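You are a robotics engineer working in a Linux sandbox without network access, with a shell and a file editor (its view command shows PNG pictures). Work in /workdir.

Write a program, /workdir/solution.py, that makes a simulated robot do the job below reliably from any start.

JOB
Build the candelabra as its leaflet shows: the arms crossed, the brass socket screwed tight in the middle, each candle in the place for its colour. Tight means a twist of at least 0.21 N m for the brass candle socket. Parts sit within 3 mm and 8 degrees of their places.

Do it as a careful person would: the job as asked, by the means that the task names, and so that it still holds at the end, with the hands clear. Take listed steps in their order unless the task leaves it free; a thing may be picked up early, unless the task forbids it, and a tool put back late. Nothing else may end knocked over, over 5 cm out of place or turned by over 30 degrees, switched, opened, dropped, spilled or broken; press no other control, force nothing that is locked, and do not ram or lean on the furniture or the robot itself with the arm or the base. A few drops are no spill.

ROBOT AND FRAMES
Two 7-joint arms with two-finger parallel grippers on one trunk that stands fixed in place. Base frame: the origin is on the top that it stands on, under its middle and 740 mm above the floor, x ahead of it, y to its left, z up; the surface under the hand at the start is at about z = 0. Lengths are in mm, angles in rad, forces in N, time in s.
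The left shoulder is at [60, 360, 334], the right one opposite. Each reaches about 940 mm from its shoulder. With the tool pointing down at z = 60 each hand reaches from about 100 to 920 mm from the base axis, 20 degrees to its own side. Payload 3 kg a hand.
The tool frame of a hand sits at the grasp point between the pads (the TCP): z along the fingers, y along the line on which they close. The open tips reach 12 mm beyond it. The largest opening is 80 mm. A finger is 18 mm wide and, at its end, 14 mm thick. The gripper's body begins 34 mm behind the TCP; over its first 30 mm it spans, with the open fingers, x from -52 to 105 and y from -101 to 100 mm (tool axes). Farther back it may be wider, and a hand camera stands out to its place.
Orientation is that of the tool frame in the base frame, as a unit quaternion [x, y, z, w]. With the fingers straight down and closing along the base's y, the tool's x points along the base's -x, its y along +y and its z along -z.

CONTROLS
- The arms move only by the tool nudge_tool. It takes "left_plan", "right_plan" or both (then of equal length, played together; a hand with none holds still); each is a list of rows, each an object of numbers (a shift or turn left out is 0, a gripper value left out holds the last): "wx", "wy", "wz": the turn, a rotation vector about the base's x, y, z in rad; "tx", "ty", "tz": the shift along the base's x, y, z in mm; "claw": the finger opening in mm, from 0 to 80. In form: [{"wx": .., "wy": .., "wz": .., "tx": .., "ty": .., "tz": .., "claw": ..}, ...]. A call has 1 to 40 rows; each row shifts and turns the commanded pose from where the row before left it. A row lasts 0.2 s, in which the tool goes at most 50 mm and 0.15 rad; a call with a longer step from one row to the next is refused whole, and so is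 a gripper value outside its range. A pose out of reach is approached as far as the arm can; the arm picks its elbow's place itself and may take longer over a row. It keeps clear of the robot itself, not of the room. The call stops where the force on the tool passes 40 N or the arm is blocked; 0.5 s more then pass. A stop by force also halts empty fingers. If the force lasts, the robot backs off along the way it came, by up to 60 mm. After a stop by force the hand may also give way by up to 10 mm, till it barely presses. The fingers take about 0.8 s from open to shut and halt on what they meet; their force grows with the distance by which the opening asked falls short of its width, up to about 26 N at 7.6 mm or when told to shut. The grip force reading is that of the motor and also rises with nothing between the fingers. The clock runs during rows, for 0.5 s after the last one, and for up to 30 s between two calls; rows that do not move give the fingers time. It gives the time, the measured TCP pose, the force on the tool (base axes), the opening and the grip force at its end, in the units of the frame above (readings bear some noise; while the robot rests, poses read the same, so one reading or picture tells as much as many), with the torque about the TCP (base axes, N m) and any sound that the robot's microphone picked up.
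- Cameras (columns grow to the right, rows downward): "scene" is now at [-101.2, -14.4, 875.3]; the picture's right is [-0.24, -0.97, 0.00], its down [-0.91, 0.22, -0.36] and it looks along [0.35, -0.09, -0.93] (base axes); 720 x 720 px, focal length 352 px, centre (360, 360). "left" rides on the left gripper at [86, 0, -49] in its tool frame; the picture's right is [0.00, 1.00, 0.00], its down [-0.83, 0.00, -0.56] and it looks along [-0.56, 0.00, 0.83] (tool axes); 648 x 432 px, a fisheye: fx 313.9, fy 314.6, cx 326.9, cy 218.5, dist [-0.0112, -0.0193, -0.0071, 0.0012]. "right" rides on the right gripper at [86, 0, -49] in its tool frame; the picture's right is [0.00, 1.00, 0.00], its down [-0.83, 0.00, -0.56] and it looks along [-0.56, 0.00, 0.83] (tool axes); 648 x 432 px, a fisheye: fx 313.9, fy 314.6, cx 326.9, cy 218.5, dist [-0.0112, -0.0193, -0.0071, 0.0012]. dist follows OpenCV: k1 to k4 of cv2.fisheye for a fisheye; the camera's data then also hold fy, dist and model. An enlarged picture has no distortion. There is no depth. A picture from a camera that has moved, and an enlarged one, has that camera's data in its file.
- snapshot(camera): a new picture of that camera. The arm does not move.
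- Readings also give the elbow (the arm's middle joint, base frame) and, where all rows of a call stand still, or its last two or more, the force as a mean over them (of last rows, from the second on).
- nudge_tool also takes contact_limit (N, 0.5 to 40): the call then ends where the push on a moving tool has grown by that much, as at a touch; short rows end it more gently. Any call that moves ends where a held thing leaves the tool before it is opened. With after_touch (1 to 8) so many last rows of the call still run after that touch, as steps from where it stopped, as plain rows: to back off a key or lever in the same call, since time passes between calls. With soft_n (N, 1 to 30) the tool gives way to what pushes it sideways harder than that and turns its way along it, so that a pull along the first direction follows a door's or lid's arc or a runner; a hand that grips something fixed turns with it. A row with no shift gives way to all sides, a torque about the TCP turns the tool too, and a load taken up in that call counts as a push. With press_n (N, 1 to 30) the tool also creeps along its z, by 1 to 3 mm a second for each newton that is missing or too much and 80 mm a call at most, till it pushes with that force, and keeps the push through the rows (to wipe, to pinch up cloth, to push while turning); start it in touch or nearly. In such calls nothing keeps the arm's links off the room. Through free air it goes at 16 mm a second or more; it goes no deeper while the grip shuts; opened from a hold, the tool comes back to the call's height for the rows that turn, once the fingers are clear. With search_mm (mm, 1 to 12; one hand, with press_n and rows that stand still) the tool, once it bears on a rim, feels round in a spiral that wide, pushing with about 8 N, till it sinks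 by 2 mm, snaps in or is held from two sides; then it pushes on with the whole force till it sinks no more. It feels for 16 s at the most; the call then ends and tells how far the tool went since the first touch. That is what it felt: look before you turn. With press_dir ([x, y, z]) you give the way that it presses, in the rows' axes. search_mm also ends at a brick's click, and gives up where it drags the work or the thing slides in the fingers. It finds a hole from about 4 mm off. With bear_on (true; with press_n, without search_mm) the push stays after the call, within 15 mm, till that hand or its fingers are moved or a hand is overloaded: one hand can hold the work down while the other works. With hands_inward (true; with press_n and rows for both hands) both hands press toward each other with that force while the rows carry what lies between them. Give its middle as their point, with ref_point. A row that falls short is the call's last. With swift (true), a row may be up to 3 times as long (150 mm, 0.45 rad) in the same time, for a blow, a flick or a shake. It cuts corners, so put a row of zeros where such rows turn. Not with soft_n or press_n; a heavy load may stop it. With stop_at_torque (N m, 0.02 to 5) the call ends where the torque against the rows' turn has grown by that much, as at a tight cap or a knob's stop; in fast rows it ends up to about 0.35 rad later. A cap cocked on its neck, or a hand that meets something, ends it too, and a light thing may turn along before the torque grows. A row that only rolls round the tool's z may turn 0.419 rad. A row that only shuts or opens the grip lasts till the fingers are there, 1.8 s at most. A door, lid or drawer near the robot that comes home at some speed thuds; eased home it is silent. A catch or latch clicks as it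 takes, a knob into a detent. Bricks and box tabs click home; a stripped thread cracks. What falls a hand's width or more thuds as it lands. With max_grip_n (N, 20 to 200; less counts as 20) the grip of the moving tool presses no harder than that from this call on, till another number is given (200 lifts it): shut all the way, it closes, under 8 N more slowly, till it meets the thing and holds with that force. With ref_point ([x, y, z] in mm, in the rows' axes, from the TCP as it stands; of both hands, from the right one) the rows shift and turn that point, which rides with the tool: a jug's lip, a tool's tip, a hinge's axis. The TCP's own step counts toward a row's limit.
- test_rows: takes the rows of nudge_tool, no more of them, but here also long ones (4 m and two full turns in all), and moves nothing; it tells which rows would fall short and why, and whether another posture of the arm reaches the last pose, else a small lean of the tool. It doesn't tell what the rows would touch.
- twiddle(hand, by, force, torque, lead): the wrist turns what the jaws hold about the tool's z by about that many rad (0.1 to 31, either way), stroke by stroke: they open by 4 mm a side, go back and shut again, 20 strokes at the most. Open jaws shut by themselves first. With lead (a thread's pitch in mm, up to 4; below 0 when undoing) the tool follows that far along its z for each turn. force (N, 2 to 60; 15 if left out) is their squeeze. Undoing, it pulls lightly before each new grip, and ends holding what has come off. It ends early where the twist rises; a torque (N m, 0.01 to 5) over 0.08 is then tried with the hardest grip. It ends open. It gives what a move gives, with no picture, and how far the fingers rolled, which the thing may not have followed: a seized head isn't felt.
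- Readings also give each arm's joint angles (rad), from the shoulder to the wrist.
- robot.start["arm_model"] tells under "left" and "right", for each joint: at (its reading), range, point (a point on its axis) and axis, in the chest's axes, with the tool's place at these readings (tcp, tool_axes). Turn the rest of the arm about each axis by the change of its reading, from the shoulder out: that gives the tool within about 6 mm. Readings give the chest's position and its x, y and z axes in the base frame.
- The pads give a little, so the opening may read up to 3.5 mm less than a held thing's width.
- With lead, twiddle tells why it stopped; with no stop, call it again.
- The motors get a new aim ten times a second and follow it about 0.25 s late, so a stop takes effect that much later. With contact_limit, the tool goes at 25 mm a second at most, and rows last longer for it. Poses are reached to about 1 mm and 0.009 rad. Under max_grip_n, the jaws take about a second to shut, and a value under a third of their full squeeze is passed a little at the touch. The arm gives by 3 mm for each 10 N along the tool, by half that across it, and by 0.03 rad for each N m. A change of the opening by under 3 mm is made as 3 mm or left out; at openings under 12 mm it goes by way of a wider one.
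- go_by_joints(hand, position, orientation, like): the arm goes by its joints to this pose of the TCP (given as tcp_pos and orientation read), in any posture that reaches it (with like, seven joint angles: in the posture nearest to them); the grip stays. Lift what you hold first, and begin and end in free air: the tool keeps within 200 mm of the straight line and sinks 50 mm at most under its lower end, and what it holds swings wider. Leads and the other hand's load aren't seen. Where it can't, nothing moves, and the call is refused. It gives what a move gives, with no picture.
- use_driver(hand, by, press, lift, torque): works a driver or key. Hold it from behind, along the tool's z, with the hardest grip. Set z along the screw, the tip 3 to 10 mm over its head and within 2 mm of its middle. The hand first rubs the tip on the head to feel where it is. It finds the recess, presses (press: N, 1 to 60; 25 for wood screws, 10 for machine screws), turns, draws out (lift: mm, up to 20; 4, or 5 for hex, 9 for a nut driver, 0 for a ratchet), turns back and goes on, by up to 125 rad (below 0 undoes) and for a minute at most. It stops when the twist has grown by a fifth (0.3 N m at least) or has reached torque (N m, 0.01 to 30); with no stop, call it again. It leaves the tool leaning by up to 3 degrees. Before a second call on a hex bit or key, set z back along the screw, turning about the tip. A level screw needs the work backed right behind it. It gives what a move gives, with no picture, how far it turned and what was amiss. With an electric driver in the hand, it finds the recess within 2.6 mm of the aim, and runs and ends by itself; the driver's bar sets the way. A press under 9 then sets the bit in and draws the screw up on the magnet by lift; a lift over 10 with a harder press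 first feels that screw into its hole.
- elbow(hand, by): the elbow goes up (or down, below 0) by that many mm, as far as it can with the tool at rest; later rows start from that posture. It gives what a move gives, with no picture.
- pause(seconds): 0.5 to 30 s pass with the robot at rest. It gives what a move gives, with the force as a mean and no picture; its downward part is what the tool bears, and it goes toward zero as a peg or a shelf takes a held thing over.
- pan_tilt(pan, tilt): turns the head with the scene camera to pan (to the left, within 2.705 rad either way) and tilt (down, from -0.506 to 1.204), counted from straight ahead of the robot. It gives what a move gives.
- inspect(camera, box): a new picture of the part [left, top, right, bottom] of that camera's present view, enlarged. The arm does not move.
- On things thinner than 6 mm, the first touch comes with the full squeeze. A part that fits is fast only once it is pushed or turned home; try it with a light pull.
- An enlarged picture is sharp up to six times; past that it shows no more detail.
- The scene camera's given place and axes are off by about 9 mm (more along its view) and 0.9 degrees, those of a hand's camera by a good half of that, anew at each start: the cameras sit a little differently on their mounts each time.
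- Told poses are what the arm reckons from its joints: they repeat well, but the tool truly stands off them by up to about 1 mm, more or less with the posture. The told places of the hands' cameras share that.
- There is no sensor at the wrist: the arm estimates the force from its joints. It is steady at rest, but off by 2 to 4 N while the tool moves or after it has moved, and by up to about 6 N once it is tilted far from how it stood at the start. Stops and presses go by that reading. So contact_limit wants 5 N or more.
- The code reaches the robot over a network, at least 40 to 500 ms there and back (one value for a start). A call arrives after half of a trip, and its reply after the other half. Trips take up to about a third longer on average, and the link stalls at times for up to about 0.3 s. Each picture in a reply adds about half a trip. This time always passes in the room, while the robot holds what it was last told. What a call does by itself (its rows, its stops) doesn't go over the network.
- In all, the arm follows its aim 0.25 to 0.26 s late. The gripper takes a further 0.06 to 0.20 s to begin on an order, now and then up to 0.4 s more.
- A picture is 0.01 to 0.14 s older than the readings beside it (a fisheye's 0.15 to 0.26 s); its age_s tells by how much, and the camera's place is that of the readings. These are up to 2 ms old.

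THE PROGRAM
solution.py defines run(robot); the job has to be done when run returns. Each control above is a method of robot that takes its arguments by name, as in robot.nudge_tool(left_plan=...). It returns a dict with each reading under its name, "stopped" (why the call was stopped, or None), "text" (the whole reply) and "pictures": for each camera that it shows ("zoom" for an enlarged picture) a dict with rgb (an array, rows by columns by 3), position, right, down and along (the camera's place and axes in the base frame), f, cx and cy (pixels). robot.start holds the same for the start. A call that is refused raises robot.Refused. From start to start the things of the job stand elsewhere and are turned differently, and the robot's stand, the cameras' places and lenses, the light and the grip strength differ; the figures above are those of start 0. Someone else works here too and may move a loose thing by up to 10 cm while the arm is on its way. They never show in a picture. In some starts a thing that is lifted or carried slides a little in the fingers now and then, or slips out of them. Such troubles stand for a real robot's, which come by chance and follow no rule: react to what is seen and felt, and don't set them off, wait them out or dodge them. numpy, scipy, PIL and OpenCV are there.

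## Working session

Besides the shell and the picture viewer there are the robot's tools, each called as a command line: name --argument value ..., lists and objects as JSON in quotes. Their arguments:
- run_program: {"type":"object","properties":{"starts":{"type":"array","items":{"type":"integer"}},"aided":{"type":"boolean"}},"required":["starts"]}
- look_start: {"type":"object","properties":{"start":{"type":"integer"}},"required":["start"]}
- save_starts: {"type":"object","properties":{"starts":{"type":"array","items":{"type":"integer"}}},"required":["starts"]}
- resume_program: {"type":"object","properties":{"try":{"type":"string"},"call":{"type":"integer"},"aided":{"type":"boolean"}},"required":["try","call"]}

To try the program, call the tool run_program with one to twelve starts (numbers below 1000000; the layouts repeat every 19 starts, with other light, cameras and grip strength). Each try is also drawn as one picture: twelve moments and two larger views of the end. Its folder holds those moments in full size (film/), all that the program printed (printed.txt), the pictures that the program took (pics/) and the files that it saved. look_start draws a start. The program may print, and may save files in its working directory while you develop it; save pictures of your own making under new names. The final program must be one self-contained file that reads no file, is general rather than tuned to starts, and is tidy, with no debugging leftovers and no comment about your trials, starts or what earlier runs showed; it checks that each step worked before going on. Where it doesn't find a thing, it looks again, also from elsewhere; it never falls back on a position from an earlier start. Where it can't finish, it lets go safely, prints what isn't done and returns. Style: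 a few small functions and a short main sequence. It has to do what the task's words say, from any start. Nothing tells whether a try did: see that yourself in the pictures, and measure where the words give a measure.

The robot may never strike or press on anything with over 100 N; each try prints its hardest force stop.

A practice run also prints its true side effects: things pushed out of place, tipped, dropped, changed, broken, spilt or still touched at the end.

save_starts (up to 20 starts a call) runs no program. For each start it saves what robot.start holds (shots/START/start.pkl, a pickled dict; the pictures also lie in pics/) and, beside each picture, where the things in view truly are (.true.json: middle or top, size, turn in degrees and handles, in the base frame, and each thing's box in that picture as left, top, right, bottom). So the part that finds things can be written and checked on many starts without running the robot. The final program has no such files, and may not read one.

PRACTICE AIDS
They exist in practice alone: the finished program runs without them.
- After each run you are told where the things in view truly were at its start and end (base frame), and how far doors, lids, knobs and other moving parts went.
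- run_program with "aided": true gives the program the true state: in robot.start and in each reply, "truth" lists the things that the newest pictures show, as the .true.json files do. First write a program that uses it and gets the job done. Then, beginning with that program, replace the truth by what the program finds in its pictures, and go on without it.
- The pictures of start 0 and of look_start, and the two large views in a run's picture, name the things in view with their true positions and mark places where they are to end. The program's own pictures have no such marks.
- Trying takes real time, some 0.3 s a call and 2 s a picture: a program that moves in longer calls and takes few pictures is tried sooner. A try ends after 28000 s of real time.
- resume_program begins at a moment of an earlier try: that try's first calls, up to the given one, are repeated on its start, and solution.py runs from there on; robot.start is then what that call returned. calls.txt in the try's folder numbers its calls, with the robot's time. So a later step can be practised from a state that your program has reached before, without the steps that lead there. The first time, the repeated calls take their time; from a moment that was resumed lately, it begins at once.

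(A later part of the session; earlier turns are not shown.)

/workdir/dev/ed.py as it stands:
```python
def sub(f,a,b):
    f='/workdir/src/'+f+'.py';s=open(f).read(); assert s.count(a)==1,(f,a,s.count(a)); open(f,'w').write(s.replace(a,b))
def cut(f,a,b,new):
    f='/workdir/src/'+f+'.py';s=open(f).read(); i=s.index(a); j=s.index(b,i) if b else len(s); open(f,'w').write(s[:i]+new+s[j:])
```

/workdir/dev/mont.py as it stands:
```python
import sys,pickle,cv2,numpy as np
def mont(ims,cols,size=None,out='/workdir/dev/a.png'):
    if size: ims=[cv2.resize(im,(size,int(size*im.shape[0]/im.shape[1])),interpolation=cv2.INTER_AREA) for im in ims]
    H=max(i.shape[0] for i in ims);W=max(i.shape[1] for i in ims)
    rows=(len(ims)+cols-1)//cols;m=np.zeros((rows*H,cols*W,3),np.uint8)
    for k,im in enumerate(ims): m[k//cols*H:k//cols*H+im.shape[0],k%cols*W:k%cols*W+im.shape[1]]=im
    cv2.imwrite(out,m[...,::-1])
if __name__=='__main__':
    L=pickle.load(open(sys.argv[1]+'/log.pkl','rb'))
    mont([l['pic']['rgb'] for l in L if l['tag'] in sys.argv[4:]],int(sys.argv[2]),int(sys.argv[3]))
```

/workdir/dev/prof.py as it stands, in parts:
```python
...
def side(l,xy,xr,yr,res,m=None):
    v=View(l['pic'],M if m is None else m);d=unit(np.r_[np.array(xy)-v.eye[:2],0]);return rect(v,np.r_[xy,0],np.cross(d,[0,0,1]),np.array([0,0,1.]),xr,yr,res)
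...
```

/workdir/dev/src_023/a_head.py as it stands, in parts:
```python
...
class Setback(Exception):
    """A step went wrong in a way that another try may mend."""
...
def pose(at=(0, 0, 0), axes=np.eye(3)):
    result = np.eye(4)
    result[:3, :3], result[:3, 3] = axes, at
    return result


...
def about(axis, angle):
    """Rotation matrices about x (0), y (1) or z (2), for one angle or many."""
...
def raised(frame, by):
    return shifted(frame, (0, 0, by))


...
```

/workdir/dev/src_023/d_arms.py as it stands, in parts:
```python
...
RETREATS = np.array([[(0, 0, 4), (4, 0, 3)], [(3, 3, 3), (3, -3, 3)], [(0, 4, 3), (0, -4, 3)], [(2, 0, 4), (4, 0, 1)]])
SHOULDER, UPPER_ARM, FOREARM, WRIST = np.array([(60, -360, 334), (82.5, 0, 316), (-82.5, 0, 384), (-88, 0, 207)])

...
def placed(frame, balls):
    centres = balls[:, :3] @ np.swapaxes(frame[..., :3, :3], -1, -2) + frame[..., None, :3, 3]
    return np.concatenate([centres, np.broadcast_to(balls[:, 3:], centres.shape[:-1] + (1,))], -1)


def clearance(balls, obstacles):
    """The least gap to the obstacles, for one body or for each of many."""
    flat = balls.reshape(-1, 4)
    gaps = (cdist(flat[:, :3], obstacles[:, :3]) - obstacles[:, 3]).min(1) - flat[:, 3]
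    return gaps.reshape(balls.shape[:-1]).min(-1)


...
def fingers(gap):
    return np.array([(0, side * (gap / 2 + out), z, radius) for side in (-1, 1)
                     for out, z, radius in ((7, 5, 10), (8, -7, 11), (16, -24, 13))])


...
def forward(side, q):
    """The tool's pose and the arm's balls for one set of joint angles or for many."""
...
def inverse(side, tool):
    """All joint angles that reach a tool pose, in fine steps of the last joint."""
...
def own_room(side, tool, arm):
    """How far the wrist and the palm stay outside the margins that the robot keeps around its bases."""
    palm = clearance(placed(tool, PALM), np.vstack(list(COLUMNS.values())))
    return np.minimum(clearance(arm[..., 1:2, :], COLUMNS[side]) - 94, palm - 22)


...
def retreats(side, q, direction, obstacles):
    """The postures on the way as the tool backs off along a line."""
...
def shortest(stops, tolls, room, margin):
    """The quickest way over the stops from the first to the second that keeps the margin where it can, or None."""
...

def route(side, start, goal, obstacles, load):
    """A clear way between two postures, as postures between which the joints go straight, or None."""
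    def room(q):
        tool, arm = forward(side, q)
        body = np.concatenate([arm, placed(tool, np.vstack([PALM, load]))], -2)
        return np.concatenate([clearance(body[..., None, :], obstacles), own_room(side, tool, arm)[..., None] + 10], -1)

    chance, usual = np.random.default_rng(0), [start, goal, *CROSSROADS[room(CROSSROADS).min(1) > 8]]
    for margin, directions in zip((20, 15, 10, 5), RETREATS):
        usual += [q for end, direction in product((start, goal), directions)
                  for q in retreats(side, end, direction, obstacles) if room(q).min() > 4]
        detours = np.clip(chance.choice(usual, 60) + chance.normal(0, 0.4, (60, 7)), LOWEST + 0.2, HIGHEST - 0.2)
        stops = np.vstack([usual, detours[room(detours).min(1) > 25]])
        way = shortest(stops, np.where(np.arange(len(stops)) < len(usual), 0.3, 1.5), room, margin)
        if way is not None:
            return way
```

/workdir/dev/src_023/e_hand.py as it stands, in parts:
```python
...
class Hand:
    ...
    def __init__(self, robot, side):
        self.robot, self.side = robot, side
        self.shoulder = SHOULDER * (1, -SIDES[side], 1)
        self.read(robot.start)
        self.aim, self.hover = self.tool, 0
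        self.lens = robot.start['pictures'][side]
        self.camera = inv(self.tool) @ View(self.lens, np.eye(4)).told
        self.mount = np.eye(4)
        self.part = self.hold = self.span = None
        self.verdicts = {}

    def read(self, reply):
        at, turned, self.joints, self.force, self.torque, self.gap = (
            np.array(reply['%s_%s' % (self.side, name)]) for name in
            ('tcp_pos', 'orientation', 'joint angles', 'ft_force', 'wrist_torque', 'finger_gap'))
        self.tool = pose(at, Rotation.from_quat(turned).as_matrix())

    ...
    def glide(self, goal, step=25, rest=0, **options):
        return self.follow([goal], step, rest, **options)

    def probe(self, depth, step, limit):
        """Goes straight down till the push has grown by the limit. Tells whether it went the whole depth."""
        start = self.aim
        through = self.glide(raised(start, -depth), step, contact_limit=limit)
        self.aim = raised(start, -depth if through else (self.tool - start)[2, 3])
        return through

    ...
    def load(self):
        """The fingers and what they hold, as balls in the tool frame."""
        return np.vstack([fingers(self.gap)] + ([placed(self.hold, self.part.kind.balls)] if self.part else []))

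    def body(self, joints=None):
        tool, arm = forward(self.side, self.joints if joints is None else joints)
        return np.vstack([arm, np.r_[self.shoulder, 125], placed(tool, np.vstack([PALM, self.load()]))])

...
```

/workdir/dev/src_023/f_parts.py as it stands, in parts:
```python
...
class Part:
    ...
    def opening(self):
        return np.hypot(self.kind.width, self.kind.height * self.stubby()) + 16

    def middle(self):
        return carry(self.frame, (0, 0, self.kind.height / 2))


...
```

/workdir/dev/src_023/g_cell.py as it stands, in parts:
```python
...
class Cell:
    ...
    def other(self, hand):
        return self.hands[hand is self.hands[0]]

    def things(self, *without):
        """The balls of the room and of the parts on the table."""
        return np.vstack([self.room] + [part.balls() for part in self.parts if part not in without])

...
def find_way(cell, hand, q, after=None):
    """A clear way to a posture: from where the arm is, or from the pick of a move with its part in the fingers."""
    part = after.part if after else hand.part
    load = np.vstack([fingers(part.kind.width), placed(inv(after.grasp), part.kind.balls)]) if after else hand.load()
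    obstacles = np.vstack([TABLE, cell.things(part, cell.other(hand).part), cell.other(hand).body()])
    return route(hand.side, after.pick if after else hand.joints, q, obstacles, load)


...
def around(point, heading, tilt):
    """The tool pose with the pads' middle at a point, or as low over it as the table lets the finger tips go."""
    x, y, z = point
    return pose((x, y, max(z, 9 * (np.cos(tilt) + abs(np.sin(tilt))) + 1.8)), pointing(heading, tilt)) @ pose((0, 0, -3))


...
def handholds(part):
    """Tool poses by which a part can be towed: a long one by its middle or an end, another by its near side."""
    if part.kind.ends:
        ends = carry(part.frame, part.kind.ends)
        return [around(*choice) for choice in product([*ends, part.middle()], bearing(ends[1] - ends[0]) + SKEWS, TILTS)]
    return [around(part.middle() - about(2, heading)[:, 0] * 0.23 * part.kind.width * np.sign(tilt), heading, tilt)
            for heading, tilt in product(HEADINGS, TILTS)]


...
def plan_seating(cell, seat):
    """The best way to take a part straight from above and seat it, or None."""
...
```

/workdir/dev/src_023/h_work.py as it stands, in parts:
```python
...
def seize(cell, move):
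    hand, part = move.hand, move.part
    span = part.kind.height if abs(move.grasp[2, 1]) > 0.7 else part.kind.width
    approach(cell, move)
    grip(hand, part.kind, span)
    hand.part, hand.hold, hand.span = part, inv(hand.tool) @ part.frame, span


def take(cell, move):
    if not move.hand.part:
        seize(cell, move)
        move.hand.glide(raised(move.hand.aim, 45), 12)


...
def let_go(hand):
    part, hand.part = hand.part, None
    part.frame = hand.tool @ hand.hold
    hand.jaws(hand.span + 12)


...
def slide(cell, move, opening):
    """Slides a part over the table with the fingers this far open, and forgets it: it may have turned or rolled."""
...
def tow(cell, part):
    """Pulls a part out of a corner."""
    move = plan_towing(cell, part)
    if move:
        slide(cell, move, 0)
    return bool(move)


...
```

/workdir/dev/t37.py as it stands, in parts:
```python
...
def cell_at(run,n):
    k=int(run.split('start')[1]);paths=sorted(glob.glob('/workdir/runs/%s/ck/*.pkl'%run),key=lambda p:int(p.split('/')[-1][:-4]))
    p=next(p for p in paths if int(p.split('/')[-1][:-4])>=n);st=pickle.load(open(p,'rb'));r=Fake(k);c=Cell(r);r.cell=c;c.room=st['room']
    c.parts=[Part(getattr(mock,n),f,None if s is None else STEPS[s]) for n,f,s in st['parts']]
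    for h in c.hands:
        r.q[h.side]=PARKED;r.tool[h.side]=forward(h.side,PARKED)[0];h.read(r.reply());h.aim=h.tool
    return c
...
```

```bash
cd /workdir/dev; ./w 023_start112 285 304 230; ./w 023_start105 180 192 230; ./w 023_start105 227 236 230; ./w 023_start105 259 300 200 | grep -v blob
```

```text
285 go_by r [455.69 -229.88 1010.21] -> [455.8 -230.0 1010.5] F [0.0 0.5 1.9] gap 38.0 0.0 q [-0.33 -0.38 0.28 1.16 0.66 1.1 -0.13] 
286 go_by r [370.72 -794.5 584.69] -> [371.0 -794.9 584.7] F [1.5 0.0 -0.5] gap 38.0 0.0 q [-0.94 -0.5 -0.01 2.35 -0.01 0.29 0.01] 
290 TAKE left long arm cost 6.0 at [67.36 121.72] -> [248.92 100.54 90.]
291 go_by l [509.6 417.17 416.97] -> [509.2 417.4 416.8] F [-1.9 1.5 3.0] gap 42.4 0.0 q [0.39 -0.67 -0.49 2.58 -0.41 0.68 -0.6] 
292 go_by l [291.36 121.72 232.0] -> [290.7 121.8 232.3] F [1.0 -0.7 4.3] gap 42.4 0.1 q [1.64 -0.79 -0.92 2.83 -0.73 1. -1.28] 
293 go_by l [107.36 121.72 94.0] -> [107.7 122.2 93.6] F [1.7 -1.7 3.7] gap 42.4 0.1 q [2.36 0.26 -1.19 2.73 -2.46 -0.39 1.07] 
294 go_by l [67.36 121.72 64.0] -> [67.2 122.3 63.7] F [0.5 1.6 4.0] gap 42.4 0.1 q [2.2 0.28 -0.9 2.77 -2.28 -0.29 0.99] 
296 fit locate LONG_ARM [66.2 120.88 -0.7] yaw 0.015 moved [-1.16 -0.84 -0.7] seen 0.65
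297 l by=[-1.16 -0.84 -28.7] -> [66.0 121.6 35.2] F [-2.0 -0.9 4.4] gap 42.4 0.0 
298 l cl=10 by=[0. 0. -22.] -> [65.8 121.1 13.1] F [-1.4 -0.4 4.8] gap 42.4 0.1 
299 l claw=0.0 -> [65.7 121.3 13.2] F [-1.6 0.6 8.5] gap 26.9 31.9 
300 l by=[0. 0. 45.] -> [66.0 121.2 57.9] F [1.0 1.0 0.5] gap 26.9 32.2 
300 PRINT Setback: no clear way for the left arm
300 RECOVER 
300 CHECKPOINT 300 recover
301 PRINT Setback: no clear way for the left arm
301 RECOVER 
301 CHECKPOINT 301 recover
302 PRINT Setback: no clear way for the left arm
302 RECOVER 
302 CHECKPOINT 302 recover
303 PRINT Setback: no clear way for the left arm
303 RECOVER 
303 CHECKPOINT 303 recover
303 PRINT Setback: no clear way for the left arm
303 RECOVER 
303 CHECKPOINT 303 recover
303 PRINT Setback: no clear way for the left arm
303 RECOVER 
303 CHECKPOINT 303 recover
303 PRINT Setback: no clear way for the left arm
303 RECOVER 
303 CHECKPOINT 303 recover
303 PRINT Setback: no clear way for the left arm
303 RECOVER 
303 CHECKPOINT 303 recover
303 PRINT Setback: no clear way for the left arm
303 RECOVER 
303 CHECKPOINT 303 recover
303 PRINT Setback: no clear way for the left arm
303 RECOVER 
303 CHECKPOINT 303 recover
303 PRINT Setback: no clear way for the left arm
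303 RECOVER 
303 CHECKPOINT 303 recover
303 PRINT Setback: no clear way for the left arm
303 PRINT Not done (gave up after twelve tries): long arm round bead short arm brass collar drip pan brass socket drip pan drip pan drip pan drip pan silver socket silver socket silver socket silver socket red candle cream candle 
303 WITHDRAW 
303 SET_ASIDE long arm [66.2 120.88 -0.7] yaw 0.015
180 SLIDE right drip pan cost 6.6 at [93.05 -467.34] -> [233.05 -467.34 0.]
181 r claw=62.0 -> [370.5 -794.0 584.5] F [2.8 2.6 -3.5] gap 61.9 0.2 
182 go_by r [247.41 -741.21 213.63] -> [248.0 -741.3 213.7] F [1.6 1.0 -0.6] gap 61.9 0.0 q [-1.08 -0.19 -0.04 2.64 0. 0.65 0.01] 
183 go_by r [96.39 -479.83 66.31] -> [96.8 -480.7 66.2] F [0.4 0.4 1.3] gap 61.9 0.1 q [-1.12 0.11 -0.16 2.94 0.04 0.99 -0.02] 
185 fit locate PAN [92.35 -466.21 0.89] moved [-0.7 1.14 0.89] seen 0.84
186 r by=[-0.7 1.14 -27.11] -> [96.5 -478.7 39.1] F [0.7 1.0 2.1] gap 61.9 0.0 
187 r cl=10 by=[0. 0. -22.] -> [96.4 -479.0 16.8] F [0.7 -0.2 2.4] gap 61.9 0.0 
188 r claw=0.0 -> [98.5 -486.3 20.7] F [4.2 -13.8 14.0] gap 0.0 22.0 
189 r claw=62.0 -> [98.6 -486.5 21.0] F [0.2 0.1 1.5] gap 62.4 0.0 
189 PRINT Setback: the fingers missed the drip pan
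189 RECOVER 
189 CHECKPOINT 189 recover
190 r by=[0. 0. 49.11] -> [96.0 -478.8 66.8] F [-1.2 0.5 1.3] gap 62.4 0.0 
192 go_by r [293.27 -412.16 195.33] -> [293.6 -412.5 195.4] F [0.9 0.9 1.2] gap 62.4 0.1 q [-0.23 -0.31 -0.02 2.77 0.02 1.31 -0.02] 
227 SLIDE right drip pan cost 14.4 at [93.54 -460.25] -> [233.54 -460.25 0.]
228 r claw=62.0 -> [390.7 -380.0 65.3] F [2.2 0.7 0.5] gap 62.2 0.1 
229 go_by r [93.54 -473.18 66.31] -> [93.6 -472.3 66.9] F [0.8 1.2 0.2] gap 62.2 0.1 q [-1.33 0.09 -0.09 2.98 0.15 0.97 0.01] 
231 fit locate PAN [93.57 -459.17 1.07] moved [0.02 1.08 1.07] seen 0.85
232 r by=[0.02 1.08 -26.93] -> [94.4 -471.5 39.3] F [-0.5 0.8 1.3] gap 62.2 0.0 
233 r cl=10 by=[0. 0. -22.] -> [93.3 -471.8 17.1] F [0.7 1.5 1.8] gap 62.2 0.1 
234 r claw=0.0 -> [95.6 -483.5 22.4] F [-0.3 -0.5 5.8] gap 0.0 22.2 STOPPED row 1: the held thing left the tool; the commanded pose is now the measured one 
235 r claw=62.0 -> [95.5 -483.2 22.2] F [-0.5 1.1 1.6] gap 62.4 0.0 
235 PRINT Setback: the fingers missed the drip pan
235 RECOVER 
235 CHECKPOINT 235 recover
236 r by=[0. 0. 43.91] -> [95.5 -483.2 65.8] F [0.4 0.7 0.4] gap 62.4 0.1 
259 SLIDE right drip pan cost 16.4 at [95.05 -457.25] -> [235.05 -457.25 0.]
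260 go_by r [101.52 -468.45 66.31] -> [101.5 -467.5 65.9] F [1.5 -0.6 1.7] gap 62.4 0.0 q [-0.96 0.1 -0.15 2.97 -0.05 0.97 -0.02] 
262 fit locate PAN [95.24 -456.42 1.16] moved [0.18 0.83 1.16] seen 0.85
263 r by=[0.18 0.83 -26.84] -> [102.5 -467.2 39.4] F [1.5 -0.3 2.0] gap 62.4 0.1 
264 r cl=10 by=[0. 0. -22.] -> [102.2 -467.4 17.8] F [0.7 -0.3 2.5] gap 62.4 0.0 
265 r claw=0.0 -> [106.9 -475.6 21.7] F [9.5 -15.2 21.8] gap 25.8 28.1 
266 r cl=15 by=[139.82 -0.83 -0.16] -> [109.8 -479.1 22.9] F [1.4 -3.3 8.3] gap 0.0 25.1 STOPPED row 2: the force on the tool passed its limit at 40 N (the readings are from after the stop); the comma
267 r claw=62.0 -> [109.8 -479.2 22.8] F [0.1 0.4 2.1] gap 62.2 0.1 stops so far: 1 the hardest at 40 N
268 r by=[0. 0. 43.41] -> [108.7 -477.0 65.0] F [0.7 -0.7 1.6] gap 62.2 0.0 stops so far: 1 the hardest at 40 N
269 go_by r [397.46 -248.75 368.96] -> [397.8 -248.0 369.3] F [1.0 1.4 -0.8] gap 62.2 0.1 q [0.17 -0.55 0.27 2.49 -0.18 1.33 -1.09] stops so far: 1 the hardest at 40 N
272 go_by r [289.73 -527.59 368.96] -> [289.4 -527.4 369.0] F [1.5 0.6 -0.8] gap 62.2 0.0 q [-0.63 -0.8 0.17 2.66 -0.2 1.42 -1.09] stops so far: 1 the hardest at 40 N
277 SET_ASIDE drip pan [95.47 -456.79 0.]
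281 SLIDE right drip pan cost 16.5 at [95.47 -456.79] -> [235.47 -456.79 0.]
282 go_by r [101.94 -467.98 66.31] -> [102.2 -467.8 66.0] F [0.6 0.0 2.1] gap 62.2 0.1 q [-1.06 0.09 -0.06 2.98 -0.06 0.97 -0.01] stops so far: 1 the hardest at 40 N
284 fit locate PAN [96.15 -455.88 0.97] moved [0.68 0.9 0.97] seen 0.87
285 r by=[0.68 0.9 -27.03] -> [102.6 -466.5 39.3] F [0.5 0.0 1.7] gap 62.2 0.0 stops so far: 1 the hardest at 40 N
286 r cl=10 by=[0. 0. -22.] -> [102.5 -467.1 17.3] F [0.3 -0.4 2.0] gap 62.2 0.1 stops so far: 1 the hardest at 40 N
287 r claw=0.0 -> [105.1 -471.4 19.1] F [4.2 -9.8 9.8] gap 38.4 31.0 stops so far: 1 the hardest at 40 N
288 r cl=15 by=[139.32 -0.9 0.03] -> [120.5 -471.7 20.6] F [0.5 -2.3 4.3] gap 0.0 24.1 STOPPED row 4: the held thing left the tool; the commanded pose is now the measured one stops so far: 1 the harde
289 r claw=62.0 -> [119.8 -470.6 19.9] F [0.0 -0.6 2.7] gap 62.2 0.0 stops so far: 1 the hardest at 40 N
290 r by=[0. 0. 45.71] -> [119.9 -470.9 65.6] F [0.1 -0.1 0.4] gap 62.2 0.1 stops so far: 1 the hardest at 40 N
291 go_by r [308.99 -496.71 178.92] -> [308.4 -496.9 179.1] F [1.4 0.6 -0.2] gap 62.2 0.0 q [-0.95 -0.25 0.57 2.72 -0.08 1.15 -0.58] stops so far: 1 the hardest at 40 N
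292 go_by r [397.46 -248.75 368.96] -> [397.5 -249.0 368.8] F [1.1 0.7 -1.8] gap 62.2 0.1 q [-0.22 -0.65 0.6 2.5 0.01 1.32 -1.28] stops so far: 1 the hardest at 40 N
295 go_by r [289.73 -527.59 368.96] -> [290.5 -527.0 369.2] F [1.5 0.6 -1.0] gap 62.2 0.1 q [-0.89 -0.85 0.39 2.67 -0.05 1.4 -1.26] stops so far: 1 the hardest at 40 N
300 SET_ASIDE drip pan [108.36 -444.7 0.]
```

```bash
cd /workdir/dev; ./w 023_start112 130 290 130 | grep -E "SET_ASIDE|TAKE|SLIDE|FILL|rehearse"; cat > t41.py <<'E'
from t37 import *
st=pickle.load(open('/workdir/runs/023_start112/ck/300.pkl','rb'))
c=cell_at('023_start112',300);h=c.hands[1];d=st['hands'][1];h.part=c.parts[d['part']];h.hold=d['hold'];h.gap=27;h.tool=h.aim=d['aim']
q0=np.array([2.2,0.28,-0.9,2.77,-2.28,-0.29,0.99]);qs=inverse('left',h.tool);print(h.hold)
obst=np.vstack([TABLE,c.things(h.part),c.other(h).body()]);load=h.load()
def room(q):
    tool,arm=forward('left',q);body=np.concatenate([arm,placed(tool,np.vstack([PALM,load]))],-2)
    return np.concatenate([clearance(body[...,None,:],obst),own_room('left',tool,arm)[...,None]+10],-1)
near=qs[np.argsort(abs(qs-q0).max(1))[:40:5]]
for q in near:
    h.joints=q;r=room(q);w=find_way(c,h,PARKED);print(q,r.min().round(),r.argmin(),len(r),None if w is None else len(w))
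q=near[0]
for dirs in RETREATS:
    for dr in dirs: print(dr,[(int(room(x).min()),int(room(x).argmin()),round(float(abs(x-q).max()),1)) for x in retreats('left',q,dr,obst)])
E
OMP_NUM_THREADS=1 python t41.py
```

```text
132 TAKE right foot cost 2.0 at [155.19 -67.7] -> [250. 100. 0.]
150 rehearse [248.58 100.31 0.] yaw -0.509 inf
150 rehearse [248.58 100.31 0.] yaw 1.062 2.39
150 SET_ASIDE long bead [167.04 245.88 0.]
154 TAKE right long bead cost 1.6 at [167.04 245.88] -> [430. 0. 0.]
169 SET_ASIDE drip pan [195.58 -291.91 0.]
177 TAKE left drip pan cost 3.6 at [195.58 -291.91] -> [270. -100. 0.]
198 SET_ASIDE brass socket [316.08 15.62 15.] yaw -1.698 lean 1.571
202 SLIDE left brass socket cost 1.7 at [316.08 15.62] -> [246.08 -54.38 15.]
217 SET_ASIDE brass socket [244.42 -56.11 15.] yaw -2.028 lean 1.571
221 TAKE left brass socket cost 0.5 at [244.42 -56.11] -> [347.95 -68.82 15.]
233 SET_ASIDE brass socket [347.95 -68.82 15.] yaw 2.946 lean 1.571
237 TAKE left brass socket cost 5.8 at [347.95 -68.82] -> [330. -60. 0.]
261 TAKE right long bead cost 0.8 at [430. 0.] -> [248.58 100.31 80.]
282 FILL 1 long arm
290 TAKE left long arm cost 6.0 at [67.36 121.72] -> [248.92 100.54 90.]
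[[ 0.88  0.48 -0.    0.25]
 [ 0.48 -0.88 -0.    0.62]
 [-0.   -0.   -1.   13.9 ]
 [ 0.    0.    0.    1.  ]]
[ 2.15  0.29 -0.85  2.78 -2.22 -0.27  0.93] 25.0 6 67 None
[ 2.18  0.3  -0.89  2.79 -2.19 -0.28  0.89] 25.0 6 67 None
[ 2.08  0.28 -0.76  2.76 -2.33 -0.26  1.05] 13.0 3 67 None
[ 2.04  0.27 -0.71  2.74 -2.38 -0.26  1.11] 6.0 3 67 None
[ 2.    0.27 -0.67  2.73 -2.43 -0.25  1.17] -0.0 3 67 None
[ 2.31  0.33 -1.04  2.83 -2.02 -0.32  0.71] 23.0 6 67 None
[ 2.34  0.35 -1.07  2.84 -1.98 -0.33  0.67] 22.0 6 67 None
[ 2.38  0.36 -1.11  2.84 -1.94 -0.35  0.63] 20.0 6 67 None
[0 0 4] [(16, 3, 2.5)]
[4 0 3] [(26, 63, 0.3), (2, 63, 0.6), (2, 66, 1.8), (16, 7, 2.2)]
[3 3 3] [(21, 66, 0.4)]
[ 3 -3  3] [(19, 6, 0.3), (9, 61, 0.4), (19, 61, 1.9), (30, 7, 2.1)]
[0 4 3] [(14, 66, 0.6)]
[ 0 -4  3] []
[2 0 4] [(16, 3, 0.4)]
[4 0 1] [(13, 63, 0.2), (7, 58, 0.3), (-13, 42, 0.4), (2, 61, 2.6)]
```

```bash
cd /workdir/dev; cat > e4.py <<'E'
from ed import *
cut('d_arms','def route(',None,'''def route(side, start, goal, obstacles, load, trail):
    """A clear way between two postures, as postures between which the joints go straight, or None.

    Where it is hard to find, the postures of earlier ways and random ones are tried too."""
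    def room(q):
        tool, arm = forward(side, q)
        body = np.concatenate([arm, placed(tool, np.vstack([PALM, load]))], -2)
        return np.concatenate([clearance(body[..., None, :], obstacles), own_room(side, tool, arm)[..., None] + 10], -1)

    usual = [start, goal]
    for margin, known, directions in zip((20, 15, 10, 5, 3), (CROSSROADS, trail, (), (), ()), [*RETREATS, ()]):
        usual += [q for q in known if room(q).min() > 4]
        usual += [q for end, direction in product((start, goal), directions)
                  for q in retreats(side, end, direction, obstacles) if room(q).min() > 4]
        detours = np.clip(CHANCE.choice(usual, 60) + CHANCE.normal(0, 0.02 * margin + 0.05, (60, 7)), LOWEST + 0.2, HIGHEST - 0.2)
        stops = np.vstack([usual, detours[room(detours).min(1) > margin + 8]])
        way = shortest(stops, np.where(np.arange(len(stops)) < len(usual), 0.3, 1.5), room, margin)
        if way is not None:
            return way
''')
sub('d_arms','SHOULDER, UPPER_ARM','CHANCE = np.random.default_rng(0)\nSHOULDER, UPPER_ARM')
sub('g_cell','''    return route(hand.side, after.pick if after else hand.joints, q, obstacles, load)
''','''    way = route(hand.side, after.pick if after else hand.joints, q, obstacles, load, hand.trail)
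    if way is not None and len(way) > 2:
        hand.trail = [*hand.trail[-10:], *way]
    return way
''')
sub('e_hand','        self.verdicts = {}\n','        self.verdicts, self.trail = {}, []\n')
E
python e4.py; cat > t41.py <<'E'
from t37 import *
st=pickle.load(open('/workdir/runs/023_start112/ck/300.pkl','rb'))
c=cell_at('023_start112',300);h=c.hands[1];d=st['hands'][1];part=c.parts[d['part']]
q0=np.array([2.2,0.28,-0.9,2.77,-2.28,-0.29,0.99])
for rep in range(2):
    h.part=None;h.joints=PARKED;h.tool=h.aim=forward('left',PARKED)[0];h.trail=[];h.gap=42
    t=time.time();m=plan_seating(c,STEPS[1]);print('plan',m and (m.cost,m.pick,len(h.trail)),time.time()-t);trail=h.trail
    h.part=part;h.hold=d['hold'];h.gap=27;h.tool=h.aim=d['aim'];qs=inverse('left',h.tool)
    for q in qs[np.argsort(abs(qs-q0).max(1))[:40:7]]:
        h.joints=q;out=[]
        for tr in([],trail):
            for goal in(m.put,PARKED):
                h.trail=tr;t=time.time();w=find_way(c,h,goal);out+=[None if w is None else len(w),round(time.time()-t,1)]
        print(q,out)
E
OMP_NUM_THREADS=1 python t41.py
```

```text
plan (np.float64(6.216106600952734), array([ 2.2 ,  0.28, -0.89,  2.77, -2.29, -0.29,  1.01]), 8) 0.6334221363067627
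[ 2.15  0.29 -0.85  2.78 -2.22 -0.27  0.93] [3, 6.3, None, 34.3, 4, 1.0, 5, 5.6]
[ 2.19  0.3  -0.9   2.79 -2.17 -0.28  0.87] [4, 13.5, 5, 28.0, 4, 1.0, 5, 7.5]
[ 2.23  0.31 -0.95  2.8  -2.11 -0.29  0.81] [None, 18.0, 4, 17.5, 5, 0.3, 5, 6.3]
[ 2.28  0.32 -1.    2.82 -2.06 -0.31  0.75] [None, 17.6, None, 27.0, 4, 1.0, 5, 6.4]
[ 2.33  0.34 -1.05  2.83 -2.   -0.32  0.69] [3, 3.3, 5, 19.4, 4, 0.9, 5, 6.2]
[ 2.38  0.36 -1.11  2.84 -1.94 -0.35  0.63] [3, 3.9, 5, 28.3, 4, 1.0, 5, 6.2]
plan (np.float64(6.216106600952734), array([ 2.2 ,  0.28, -0.89,  2.77, -2.29, -0.29,  1.01]), 9) 1.739243507385254
[ 2.15  0.29 -0.85  2.78 -2.22 -0.27  0.93] [None, 20.0, None, 24.9, 5, 1.3, 6, 7.3]
[ 2.19  0.3  -0.9   2.79 -2.17 -0.28  0.87] [3, 2.5, 5, 6.8, 5, 1.3, 6, 6.6]
[ 2.23  0.31 -0.95  2.8  -2.11 -0.29  0.81] [3, 10.6, 4, 23.9, 5, 1.1, 5, 5.2]
[ 2.28  0.32 -1.    2.82 -2.06 -0.31  0.75] [None, 16.8, 5, 26.7, 5, 1.4, 6, 7.3]
[ 2.33  0.34 -1.05  2.83 -2.   -0.32  0.69] [None, 19.7, 5, 4.9, 5, 1.4, 6, 6.7]
[ 2.38  0.36 -1.11  2.84 -1.94 -0.35  0.63] [None, 19.0, 5, 26.1, 5, 1.4, 6, 7.7]
```

```bash
cd /workdir/dev; cat > e5.py <<'E'
from ed import *
sub('d_arms','zip((20, 15, 10, 5, 3), (CROSSROADS, trail, (), (), ()), [*RETREATS, ()])','zip((20, 15, 10, 5), (CROSSROADS, trail, (), ()), RETREATS)')
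sub('h_work','''    if not move.hand.part:
        seize(cell, move)
        move.hand.glide(raised(move.hand.aim, 45), 12)
''','''    """Lifts a part, unless it is held already. It is put back if there is no way out with it."""
    hand = move.hand
    if not hand.part:
        seize(cell, move)
        hand.glide(raised(hand.aim, 45), 12)
        if find_way(cell, hand, move.put) is None:
            hand.probe(45, 5, 8)
            let_go(hand)
            raise Setback('no way out with the ' + move.part.kind.name)
''')
sub('g_cell','''    """Tool poses by which a part can be towed: a long one by its middle or an end, another by its near side."""
''','''    """Tool poses by which a part can be towed: a long one by its middle or an end, another by its near side.

    A pan is too flat for that and is hooked with one of the open fingers."""
''')
sub('g_cell','''    return [around(part.middle() - about(2, heading)[:, 0] * 0.23 * part.kind.width * np.sign(tilt), heading, tilt)
            for heading, tilt in product(HEADINGS, TILTS)]
''','''    tools = [around(part.middle() - about(2, heading)[:, 0] * 0.23 * part.kind.width * np.sign(tilt), heading, tilt)
             for heading, tilt in product(HEADINGS, TILTS)]
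    if part.kind is PAN:
        return [raised(tool, 1.7) @ pose((0, side * (part.opening() / 2 + 7), 0)) for tool, side in product(tools, (-1, 1))]
    return tools
''')
sub('h_work','        slide(cell, move, 0)\n','        slide(cell, move, part.opening() if part.kind is PAN else 0)\n')
E
python e5.py; OMP_NUM_THREADS=1 python -u t38.py | grep -v "^\[(\["; ./w 023_start103 140 156 200; ./w 023_start103 172 184 200;  ./w 023_start103 488 512 200
```

```text
022_start56 drip pan [ 175. -381.    4.] lean 0.00 pick 6.9 handholds [42, 0]
   near drip pan [ 268. -488.    4.] 0.0
   hold right 3.6 [ 0.  -0.9] True
   hold right 3.7 [-0.52 -0.9 ] True
   hold right 3.7 [ 0.52 -0.9 ] True
   hold right 3.8 [-0.26 -0.9 ] True
   hold right 4.0 [-0.79 -0.9 ] True
   hold right 4.3 [ 0.26 -0.9 ] True
   hold right 4.8 [-1.05 -0.9 ] True
   hold right 4.9 [ 0.  -0.9] True
   hold right 4.9 [-2.88  0.25] True
   hold right 5.1 [2.36 0.25] False
   hold right 5.1 [-0.26 -0.9 ] True
   hold right 5.3 [2.62 0.25] True
('right', 5.2, array([-0.26, -0.9 ]), array([70.,  0.])) 8 s
022_start56 drip pan [ 160. -380.    4.] lean 0.00 pick inf handholds [23, 0]
   near drip pan [ 268. -488.    4.] 0.0
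   hold right 4.8 [-0.79 -0.9 ] True
   hold right 4.8 [ 0.52 -0.9 ] True
   hold right 5.0 [ 0.26 -0.9 ] True
   hold right 5.1 [-1.05 -0.9 ] True
   hold right 5.4 [-0.52 -0.9 ] True
   hold right 5.5 [ 0.  -0.9] True
   hold right 6.2 [-0.26 -0.9 ] False
   hold right 6.3 [-2.88  0.5 ] True
   hold right 6.5 [ 0.79 -0.9 ] False
   hold right 6.8 [-0.26 -0.9 ] False
   hold right 6.9 [2.62 0.5 ] True
   hold right 7.2 [-2.88  0.25] False
('right', 6.9, array([-0.52, -0.9 ]), array([140.,  70.])) 6 s
022_start67 drip pan [  93. -466.    4.] lean 0.00 pick 7.6 handholds [33, 0]
   near silver socket [ 266. -413.   20.] 0.0
   hold right 3.7 [-1.05 -0.9 ] True
   hold right 3.7 [-1.57 -0.9 ] True
   hold right 3.7 [-0.52 -0.9 ] True
   hold right 3.9 [-0.79 -0.9 ] True
   hold right 3.9 [-1.31 -0.9 ] True
   hold right 4.0 [-1.83 -0.9 ] True
   hold right 4.8 [-1.31 -0.9 ] True
   hold right 4.9 [2.36 0.25] True
   hold right 5.5 [-0.79 -0.7 ] True
   hold right 5.8 [-1.05 -0.9 ] True
   hold right 5.9 [-2.09 -0.9 ] True
   hold right 6.0 [1.57 0.25] True
('right', 5.4, array([-1.31, -0.9 ]), array([140.,   0.])) 2 s
140 oracle no l [-203.23 -500.78 -561.83 -0.67 1.86 -0.81]
141 oracle no l [-204.89 -502.44 -561.83 0.39 2.17 -1.44]
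142 oracle no l [-203.83 -501.83 -561.83 -0.17 2.07 -1.14]
146 TAKE left long bead cost 9.2 at [165.22 294.34] -> [470. 400. 0.]
147 l claw=42.0 -> [370.6 794.3 585.0] F [0.3 0.3 -1.0] gap 42.0 0.1 
148 go_by l [474.37 473.48 240.26] -> [473.8 472.5 240.0] F [0.0 0.1 0.7] gap 42.0 0.0 q [-0.53 -0.25 0.29 2.61 -0.03 0.73 -0.] 
149 go_by l [207.26 293.16 102.86] -> [206.8 292.8 102.8] F [0.8 -0.3 -1.4] gap 42.0 0.1 q [-0.14 0.02 0.61 2.86 -0.06 1.17 -0.01] 
150 go_by l [167.26 293.16 72.86] -> [167.2 293.2 73.1] F [1.7 1.1 -2.4] gap 42.0 0.1 q [0.63 0.08 -0.09 2.95 0.03 1.02 -0.01] 
152 fit locate LONG_BEAD [164.89 295.3 -0.29] moved [-0.33 0.97 -0.29] seen 0.81
153 l by=[-0.33 0.97 -28.29] -> [166.5 294.2 44.4] F [1.7 1.0 0.0] gap 42.0 0.1 
154 l cl=10 by=[0. 0. -22.] -> [166.5 294.3 44.6] F [1.6 1.1 0.0] gap 42.0 0.1 left hand out of reach approached as far as the arm can: row 1 (row 1: the arm would meet the robot's body; short by 4.0 
154 PRINT Setback: the fingers did not get around the long bead
154 RECOVER 
154 CHECKPOINT 154 recover
155 l by=[0. 0. 28.26] -> [166.6 294.6 73.0] F [1.5 0.9 -0.5] gap 42.0 0.1 
172 oracle no l [-187.72 73.2 -346.73 0.19 0.52 0.17]
173 oracle no l [-188.33 72.15 -346.73 0.32 0.45 -0.34]
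177 TAKE left long bead cost 11.8 at [165.38 294.6] -> [470. 400. 0.]
178 go_by l [167.42 293.42 72.86] -> [167.4 293.6 73.3] F [1.0 0.8 -2.4] gap 42.0 0.0 q [0.57 0.08 -0.03 2.95 0.02 1.02 -0.] 
180 fit locate LONG_BEAD [164.87 295.37 -0.29] moved [-0.51 0.77 -0.29] seen 0.81
181 l by=[-0.51 0.77 -28.29] -> [167.1 294.3 44.1] F [0.3 0.9 -1.9] gap 42.0 0.0 
182 l cl=10 by=[0. 0. -22.] -> [166.7 294.6 44.3] F [0.2 1.1 -2.2] gap 42.0 0.1 left hand out of reach approached as far as the arm can: row 1 (row 1: the arm would meet the robot's body; short by 4.0
182 PRINT Setback: the fingers did not get around the long bead
182 RECOVER 
182 CHECKPOINT 182 recover
183 l by=[0. 0. 28.56] -> [166.7 294.5 73.5] F [0.6 1.3 -3.0] gap 42.0 0.1 
489 fit measure_peg FOOT [238.82 -11.5 -0.22] yaw 1.149 lean 0.001 moved [-0.12 -0.57 -0.22] seen 0.27
490 l by=[-0.66 -0.76 -46.89] -> [238.2 -11.4 176.2] F [-1.2 1.0 -1.0] gap 26.7 22.0 
491 fit measure_hold SHORT_ARM [237.82 -11.88 159.9] yaw 1.155 lean 0.013 moved [-0.67 -1.22 -2.36] seen 0.27
492 refine measure_peg FOOT [238.82 -11.67 -0.57] yaw 1.149 lean 0.001 moved [-0. -0.18 -0.35] seen 0.23
493 l by=[0.48 0.98 -19.2 0.01 -0.01 -0.01] -> [238.6 -10.7 157.3] F [-1.6 1.4 -1.0] gap 26.7 22.3 
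494 l cl=14 by=[0. 0. -41.6] -> [239.0 -11.4 133.5] F [-1.6 1.9 2.4] gap 26.4 21.8 STOPPED row 13: contact 
495 l press_n=8 search_mm=3 -> [238.7 -12.0 134.0] F [-0.2 1.7 0.2] gap 26.4 21.0 STOPPED row 2: it sank and bears again or is held from two sides; the commanded pose is now the measured one the left 
496 l by=[0. 0. 89.] -> [238.5 -11.8 222.4] F [-0.7 0.5 -0.1] gap 26.4 21.9 
498 fit measure_peg FOOT [245.94 -10.71 0.01] yaw 1.150 lean 0.001 moved [7.15 2.06 0.01] seen 0.12
498 PRINT Setback: the place for the short arm is not where it was
498 RECOVER 
498 CHECKPOINT 498 recover
500 go_by l [217.33 31.53 369.59] -> [217.5 31.2 370.0] F [-1.0 0.6 -3.1] gap 26.4 22.2 q [0.95 -0.37 0.15 2.31 0.04 1.54 -0.05] 
502 fit fit_foot peg [238.63 -10.68 -0.74] yaw -0.419 lean 0.013 moved [-0.16 2.09 -0.74] seen 0.25
504 go_by l [238.63 -10.68 183.0] -> [238.8 -10.9 183.4] F [-0.5 -0.3 1.5] gap 26.4 22.0 q [0.9 -0.15 0.23 2.68 0.06 0.61 0.76] 
506 fit orient_arm LONG_ARM [237.2 -13.61 63.73] yaw -0.445 moved [-1.43 -2.93 -0.17] seen 0.30
506 FILL 3 short arm
508 TAKE left short arm cost 3.5 at [510.26 279.35] -> [238.63 -10.68 98.9]
509 go_by l [238.63 -9.84 225.48] -> [239.1 -10.4 225.4] F [-1.0 -0.1 -0.5] gap 26.4 22.2 q [1.14 -0.24 -0.02 2.64 -0.02 0.75 -1.14] 
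511 fit measure_peg FOOT [237.92 -18.27 -0.14] yaw 1.108 lean 0.001 moved [-0.71 -7.59 -0.14] seen 0.16
511 PRINT Setback: the place for the short arm is not where it was
511 RECOVER 
511 CHECKPOINT 511 recover
```

```bash
cd /workdir/dev; cat > ovm.py <<'E'
import sys,glob,cv2
from mont import mont
run,a,b=sys.argv[1],int(sys.argv[2]),int(sys.argv[3]);fs=[f for f in sorted(glob.glob('/workdir/runs/%s/ov/*.jpg'%run)) if a<=int(f.split('/')[-1][:4])<=b][:12]
mont([cv2.imread(f)[...,::-1] for f in fs],4 if len(fs)>6 else 3,480 if len(fs)>6 else 600)
E
python ovm.py 023_start103 486 530; ./w 023_start103 512 545 170 | grep -v "go_by\| by="; for k in 103 105 109 110 112 113 95 96 97 98 99 100; do echo -n "$k "; python - <<E
import re,numpy as np
L=open('/workdir/runs/023_start$k/log.txt').read()
for c in('fit calibrate\|fit fit_foot','fit locate','fit measure_peg','fit measure_hold','refine measure_peg','fit sighted'):
    v=[float(x) for x in re.findall(r'(?:%s).*seen ([0-9.]+)'%c.replace('\\\\|','|'),L)];print(c.split()[-1],np.percentile(v,[0,15,50]).round(2) if v else '',end=' ')
print()
E
done
```

```text
515 fit fit_foot peg [237.62 -11.09 -0.7] yaw -0.457 lean 0.011 moved [-1.01 -0.41 -0.7] seen 0.26
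519 fit orient_arm LONG_ARM [239.02 -9.86 63.44] yaw -0.406 moved [1.41 1.22 -0.46] seen 0.32
519 SET_ASIDE short arm [510.26 279.35 -0.31] yaw 2.095
521 TAKE left short arm cost 0.2 at [510.26 279.35] -> [510. 340. 0.]
526 l claw=40.0 -> [509.2 339.0 15.5] F [0.1 1.3 0.7] gap 39.4 0.1 
527 FILL 3 short arm
535 TAKE left short arm cost 0.5 at [507.79 338.09] -> [237.62 -11.09 98.9]
536 l claw=44.0 -> [360.8 169.6 369.6] F [2.2 1.2 1.6] gap 43.5 0.0 
539 fit locate SHORT_ARM [509.06 339.41 -0.34] yaw -3.106 moved [1.27 1.32 -0.34] seen 0.46
542 l claw=0.0 -> [509.0 338.8 13.4] F [-0.8 -0.1 -1.1] gap 27.0 22.1 
103 fit_foot [0.14 0.3  0.55] locate [0.   0.53 0.72] measure_peg [0.12 0.49 0.59] measure_hold [0.27 0.53 0.7 ] measure_peg [0.23 0.41 0.53] sighted [0.32 0.59 0.69] 
105 fit_foot [0.07 0.51 0.58] locate [0.52 0.74 0.84] measure_peg  measure_hold  measure_peg  sighted  
109 fit_foot [0.08 0.43 0.57] locate [0.54 0.64 0.72] measure_peg [0.46 0.51 0.64] measure_hold [0.5  0.66 0.73] measure_peg [0.35 0.45 0.56] sighted [0.39 0.61 0.69] 
110 fit_foot [0.08 0.53 0.57] locate [0.41 0.64 0.71] measure_peg [0.46 0.5  0.58] measure_hold [0.37 0.51 0.69] measure_peg [0.38 0.48 0.56] sighted [0.39 0.52 0.67] 
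112 fit_foot [0.11 0.54 0.57] locate [0.47 0.49 0.62] measure_peg [0.54 0.54 0.54] measure_hold [0.73 0.73 0.73] measure_peg [0.59 0.59 0.59] sighted [0.7 0.7 0.7] 
113 fit_foot [0.1 0.5 0.6] locate [0.54 0.64 0.74] measure_peg [0.47 0.56 0.62] measure_hold [0.23 0.46 0.66] measure_peg [0.42 0.48 0.56] sighted [0.41 0.61 0.69] 
95 fit_foot [0.11 0.29 0.61] locate [0.   0.63 0.72] measure_peg [0.41 0.52 0.58] measure_hold [0.5  0.6  0.68] measure_peg [0.38 0.44 0.53] sighted [0.41 0.61 0.69] 
96 fit_foot [0.31 0.52 0.57] locate [0.48 0.67 0.73] measure_peg [0.46 0.56 0.62] measure_hold [0.45 0.57 0.7 ] measure_peg [0.37 0.44 0.56] sighted [0.41 0.6  0.71] 
97 fit_foot [0.15 0.53 0.59] locate [0.5  0.61 0.74] measure_peg [0.45 0.55 0.59] measure_hold [0.48 0.52 0.68] measure_peg [0.42 0.49 0.56] sighted [0.35 0.57 0.68] 
98 fit_foot [0.09 0.49 0.57] locate [0.03 0.56 0.71] measure_peg [0.41 0.53 0.58] measure_hold [0.44 0.63 0.72] measure_peg [0.32 0.42 0.52] sighted [0.4  0.65 0.7 ] 
99 fit_foot [0.1  0.47 0.6 ] locate [0.5  0.57 0.72] measure_peg [0.47 0.53 0.57] measure_hold [0.5  0.64 0.7 ] measure_peg [0.44 0.5  0.55] sighted [0.37 0.65 0.71] 
100 fit_foot [0.08 0.54 0.59] locate [0.54 0.59 0.73] measure_peg [0.41 0.5  0.6 ] measure_hold [0.45 0.55 0.7 ] measure_peg [0.36 0.48 0.53] sighted [0.37 0.61 0.68] <stdin>:3: SyntaxWarning: invalid escape sequence '\|'
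<stdin>:3: SyntaxWarning: invalid escape sequence '\|'
<stdin>:3: SyntaxWarning: invalid escape sequence '\|'
<stdin>:3: SyntaxWarning: invalid escape sequence '\|'
<stdin>:3: SyntaxWarning: invalid escape sequence '\|'
<stdin>:3: SyntaxWarning: invalid escape sequence '\|'
<stdin>:3: SyntaxWarning: invalid escape sequence '\|'
<stdin>:3: SyntaxWarning: invalid escape sequence '\|'
<stdin>:3: SyntaxWarning: invalid escape sequence '\|'
<stdin>:3: SyntaxWarning: invalid escape sequence '\|'
<stdin>:3: SyntaxWarning: invalid escape sequence '\|'
<stdin>:3: SyntaxWarning: invalid escape sequence '\|'
```

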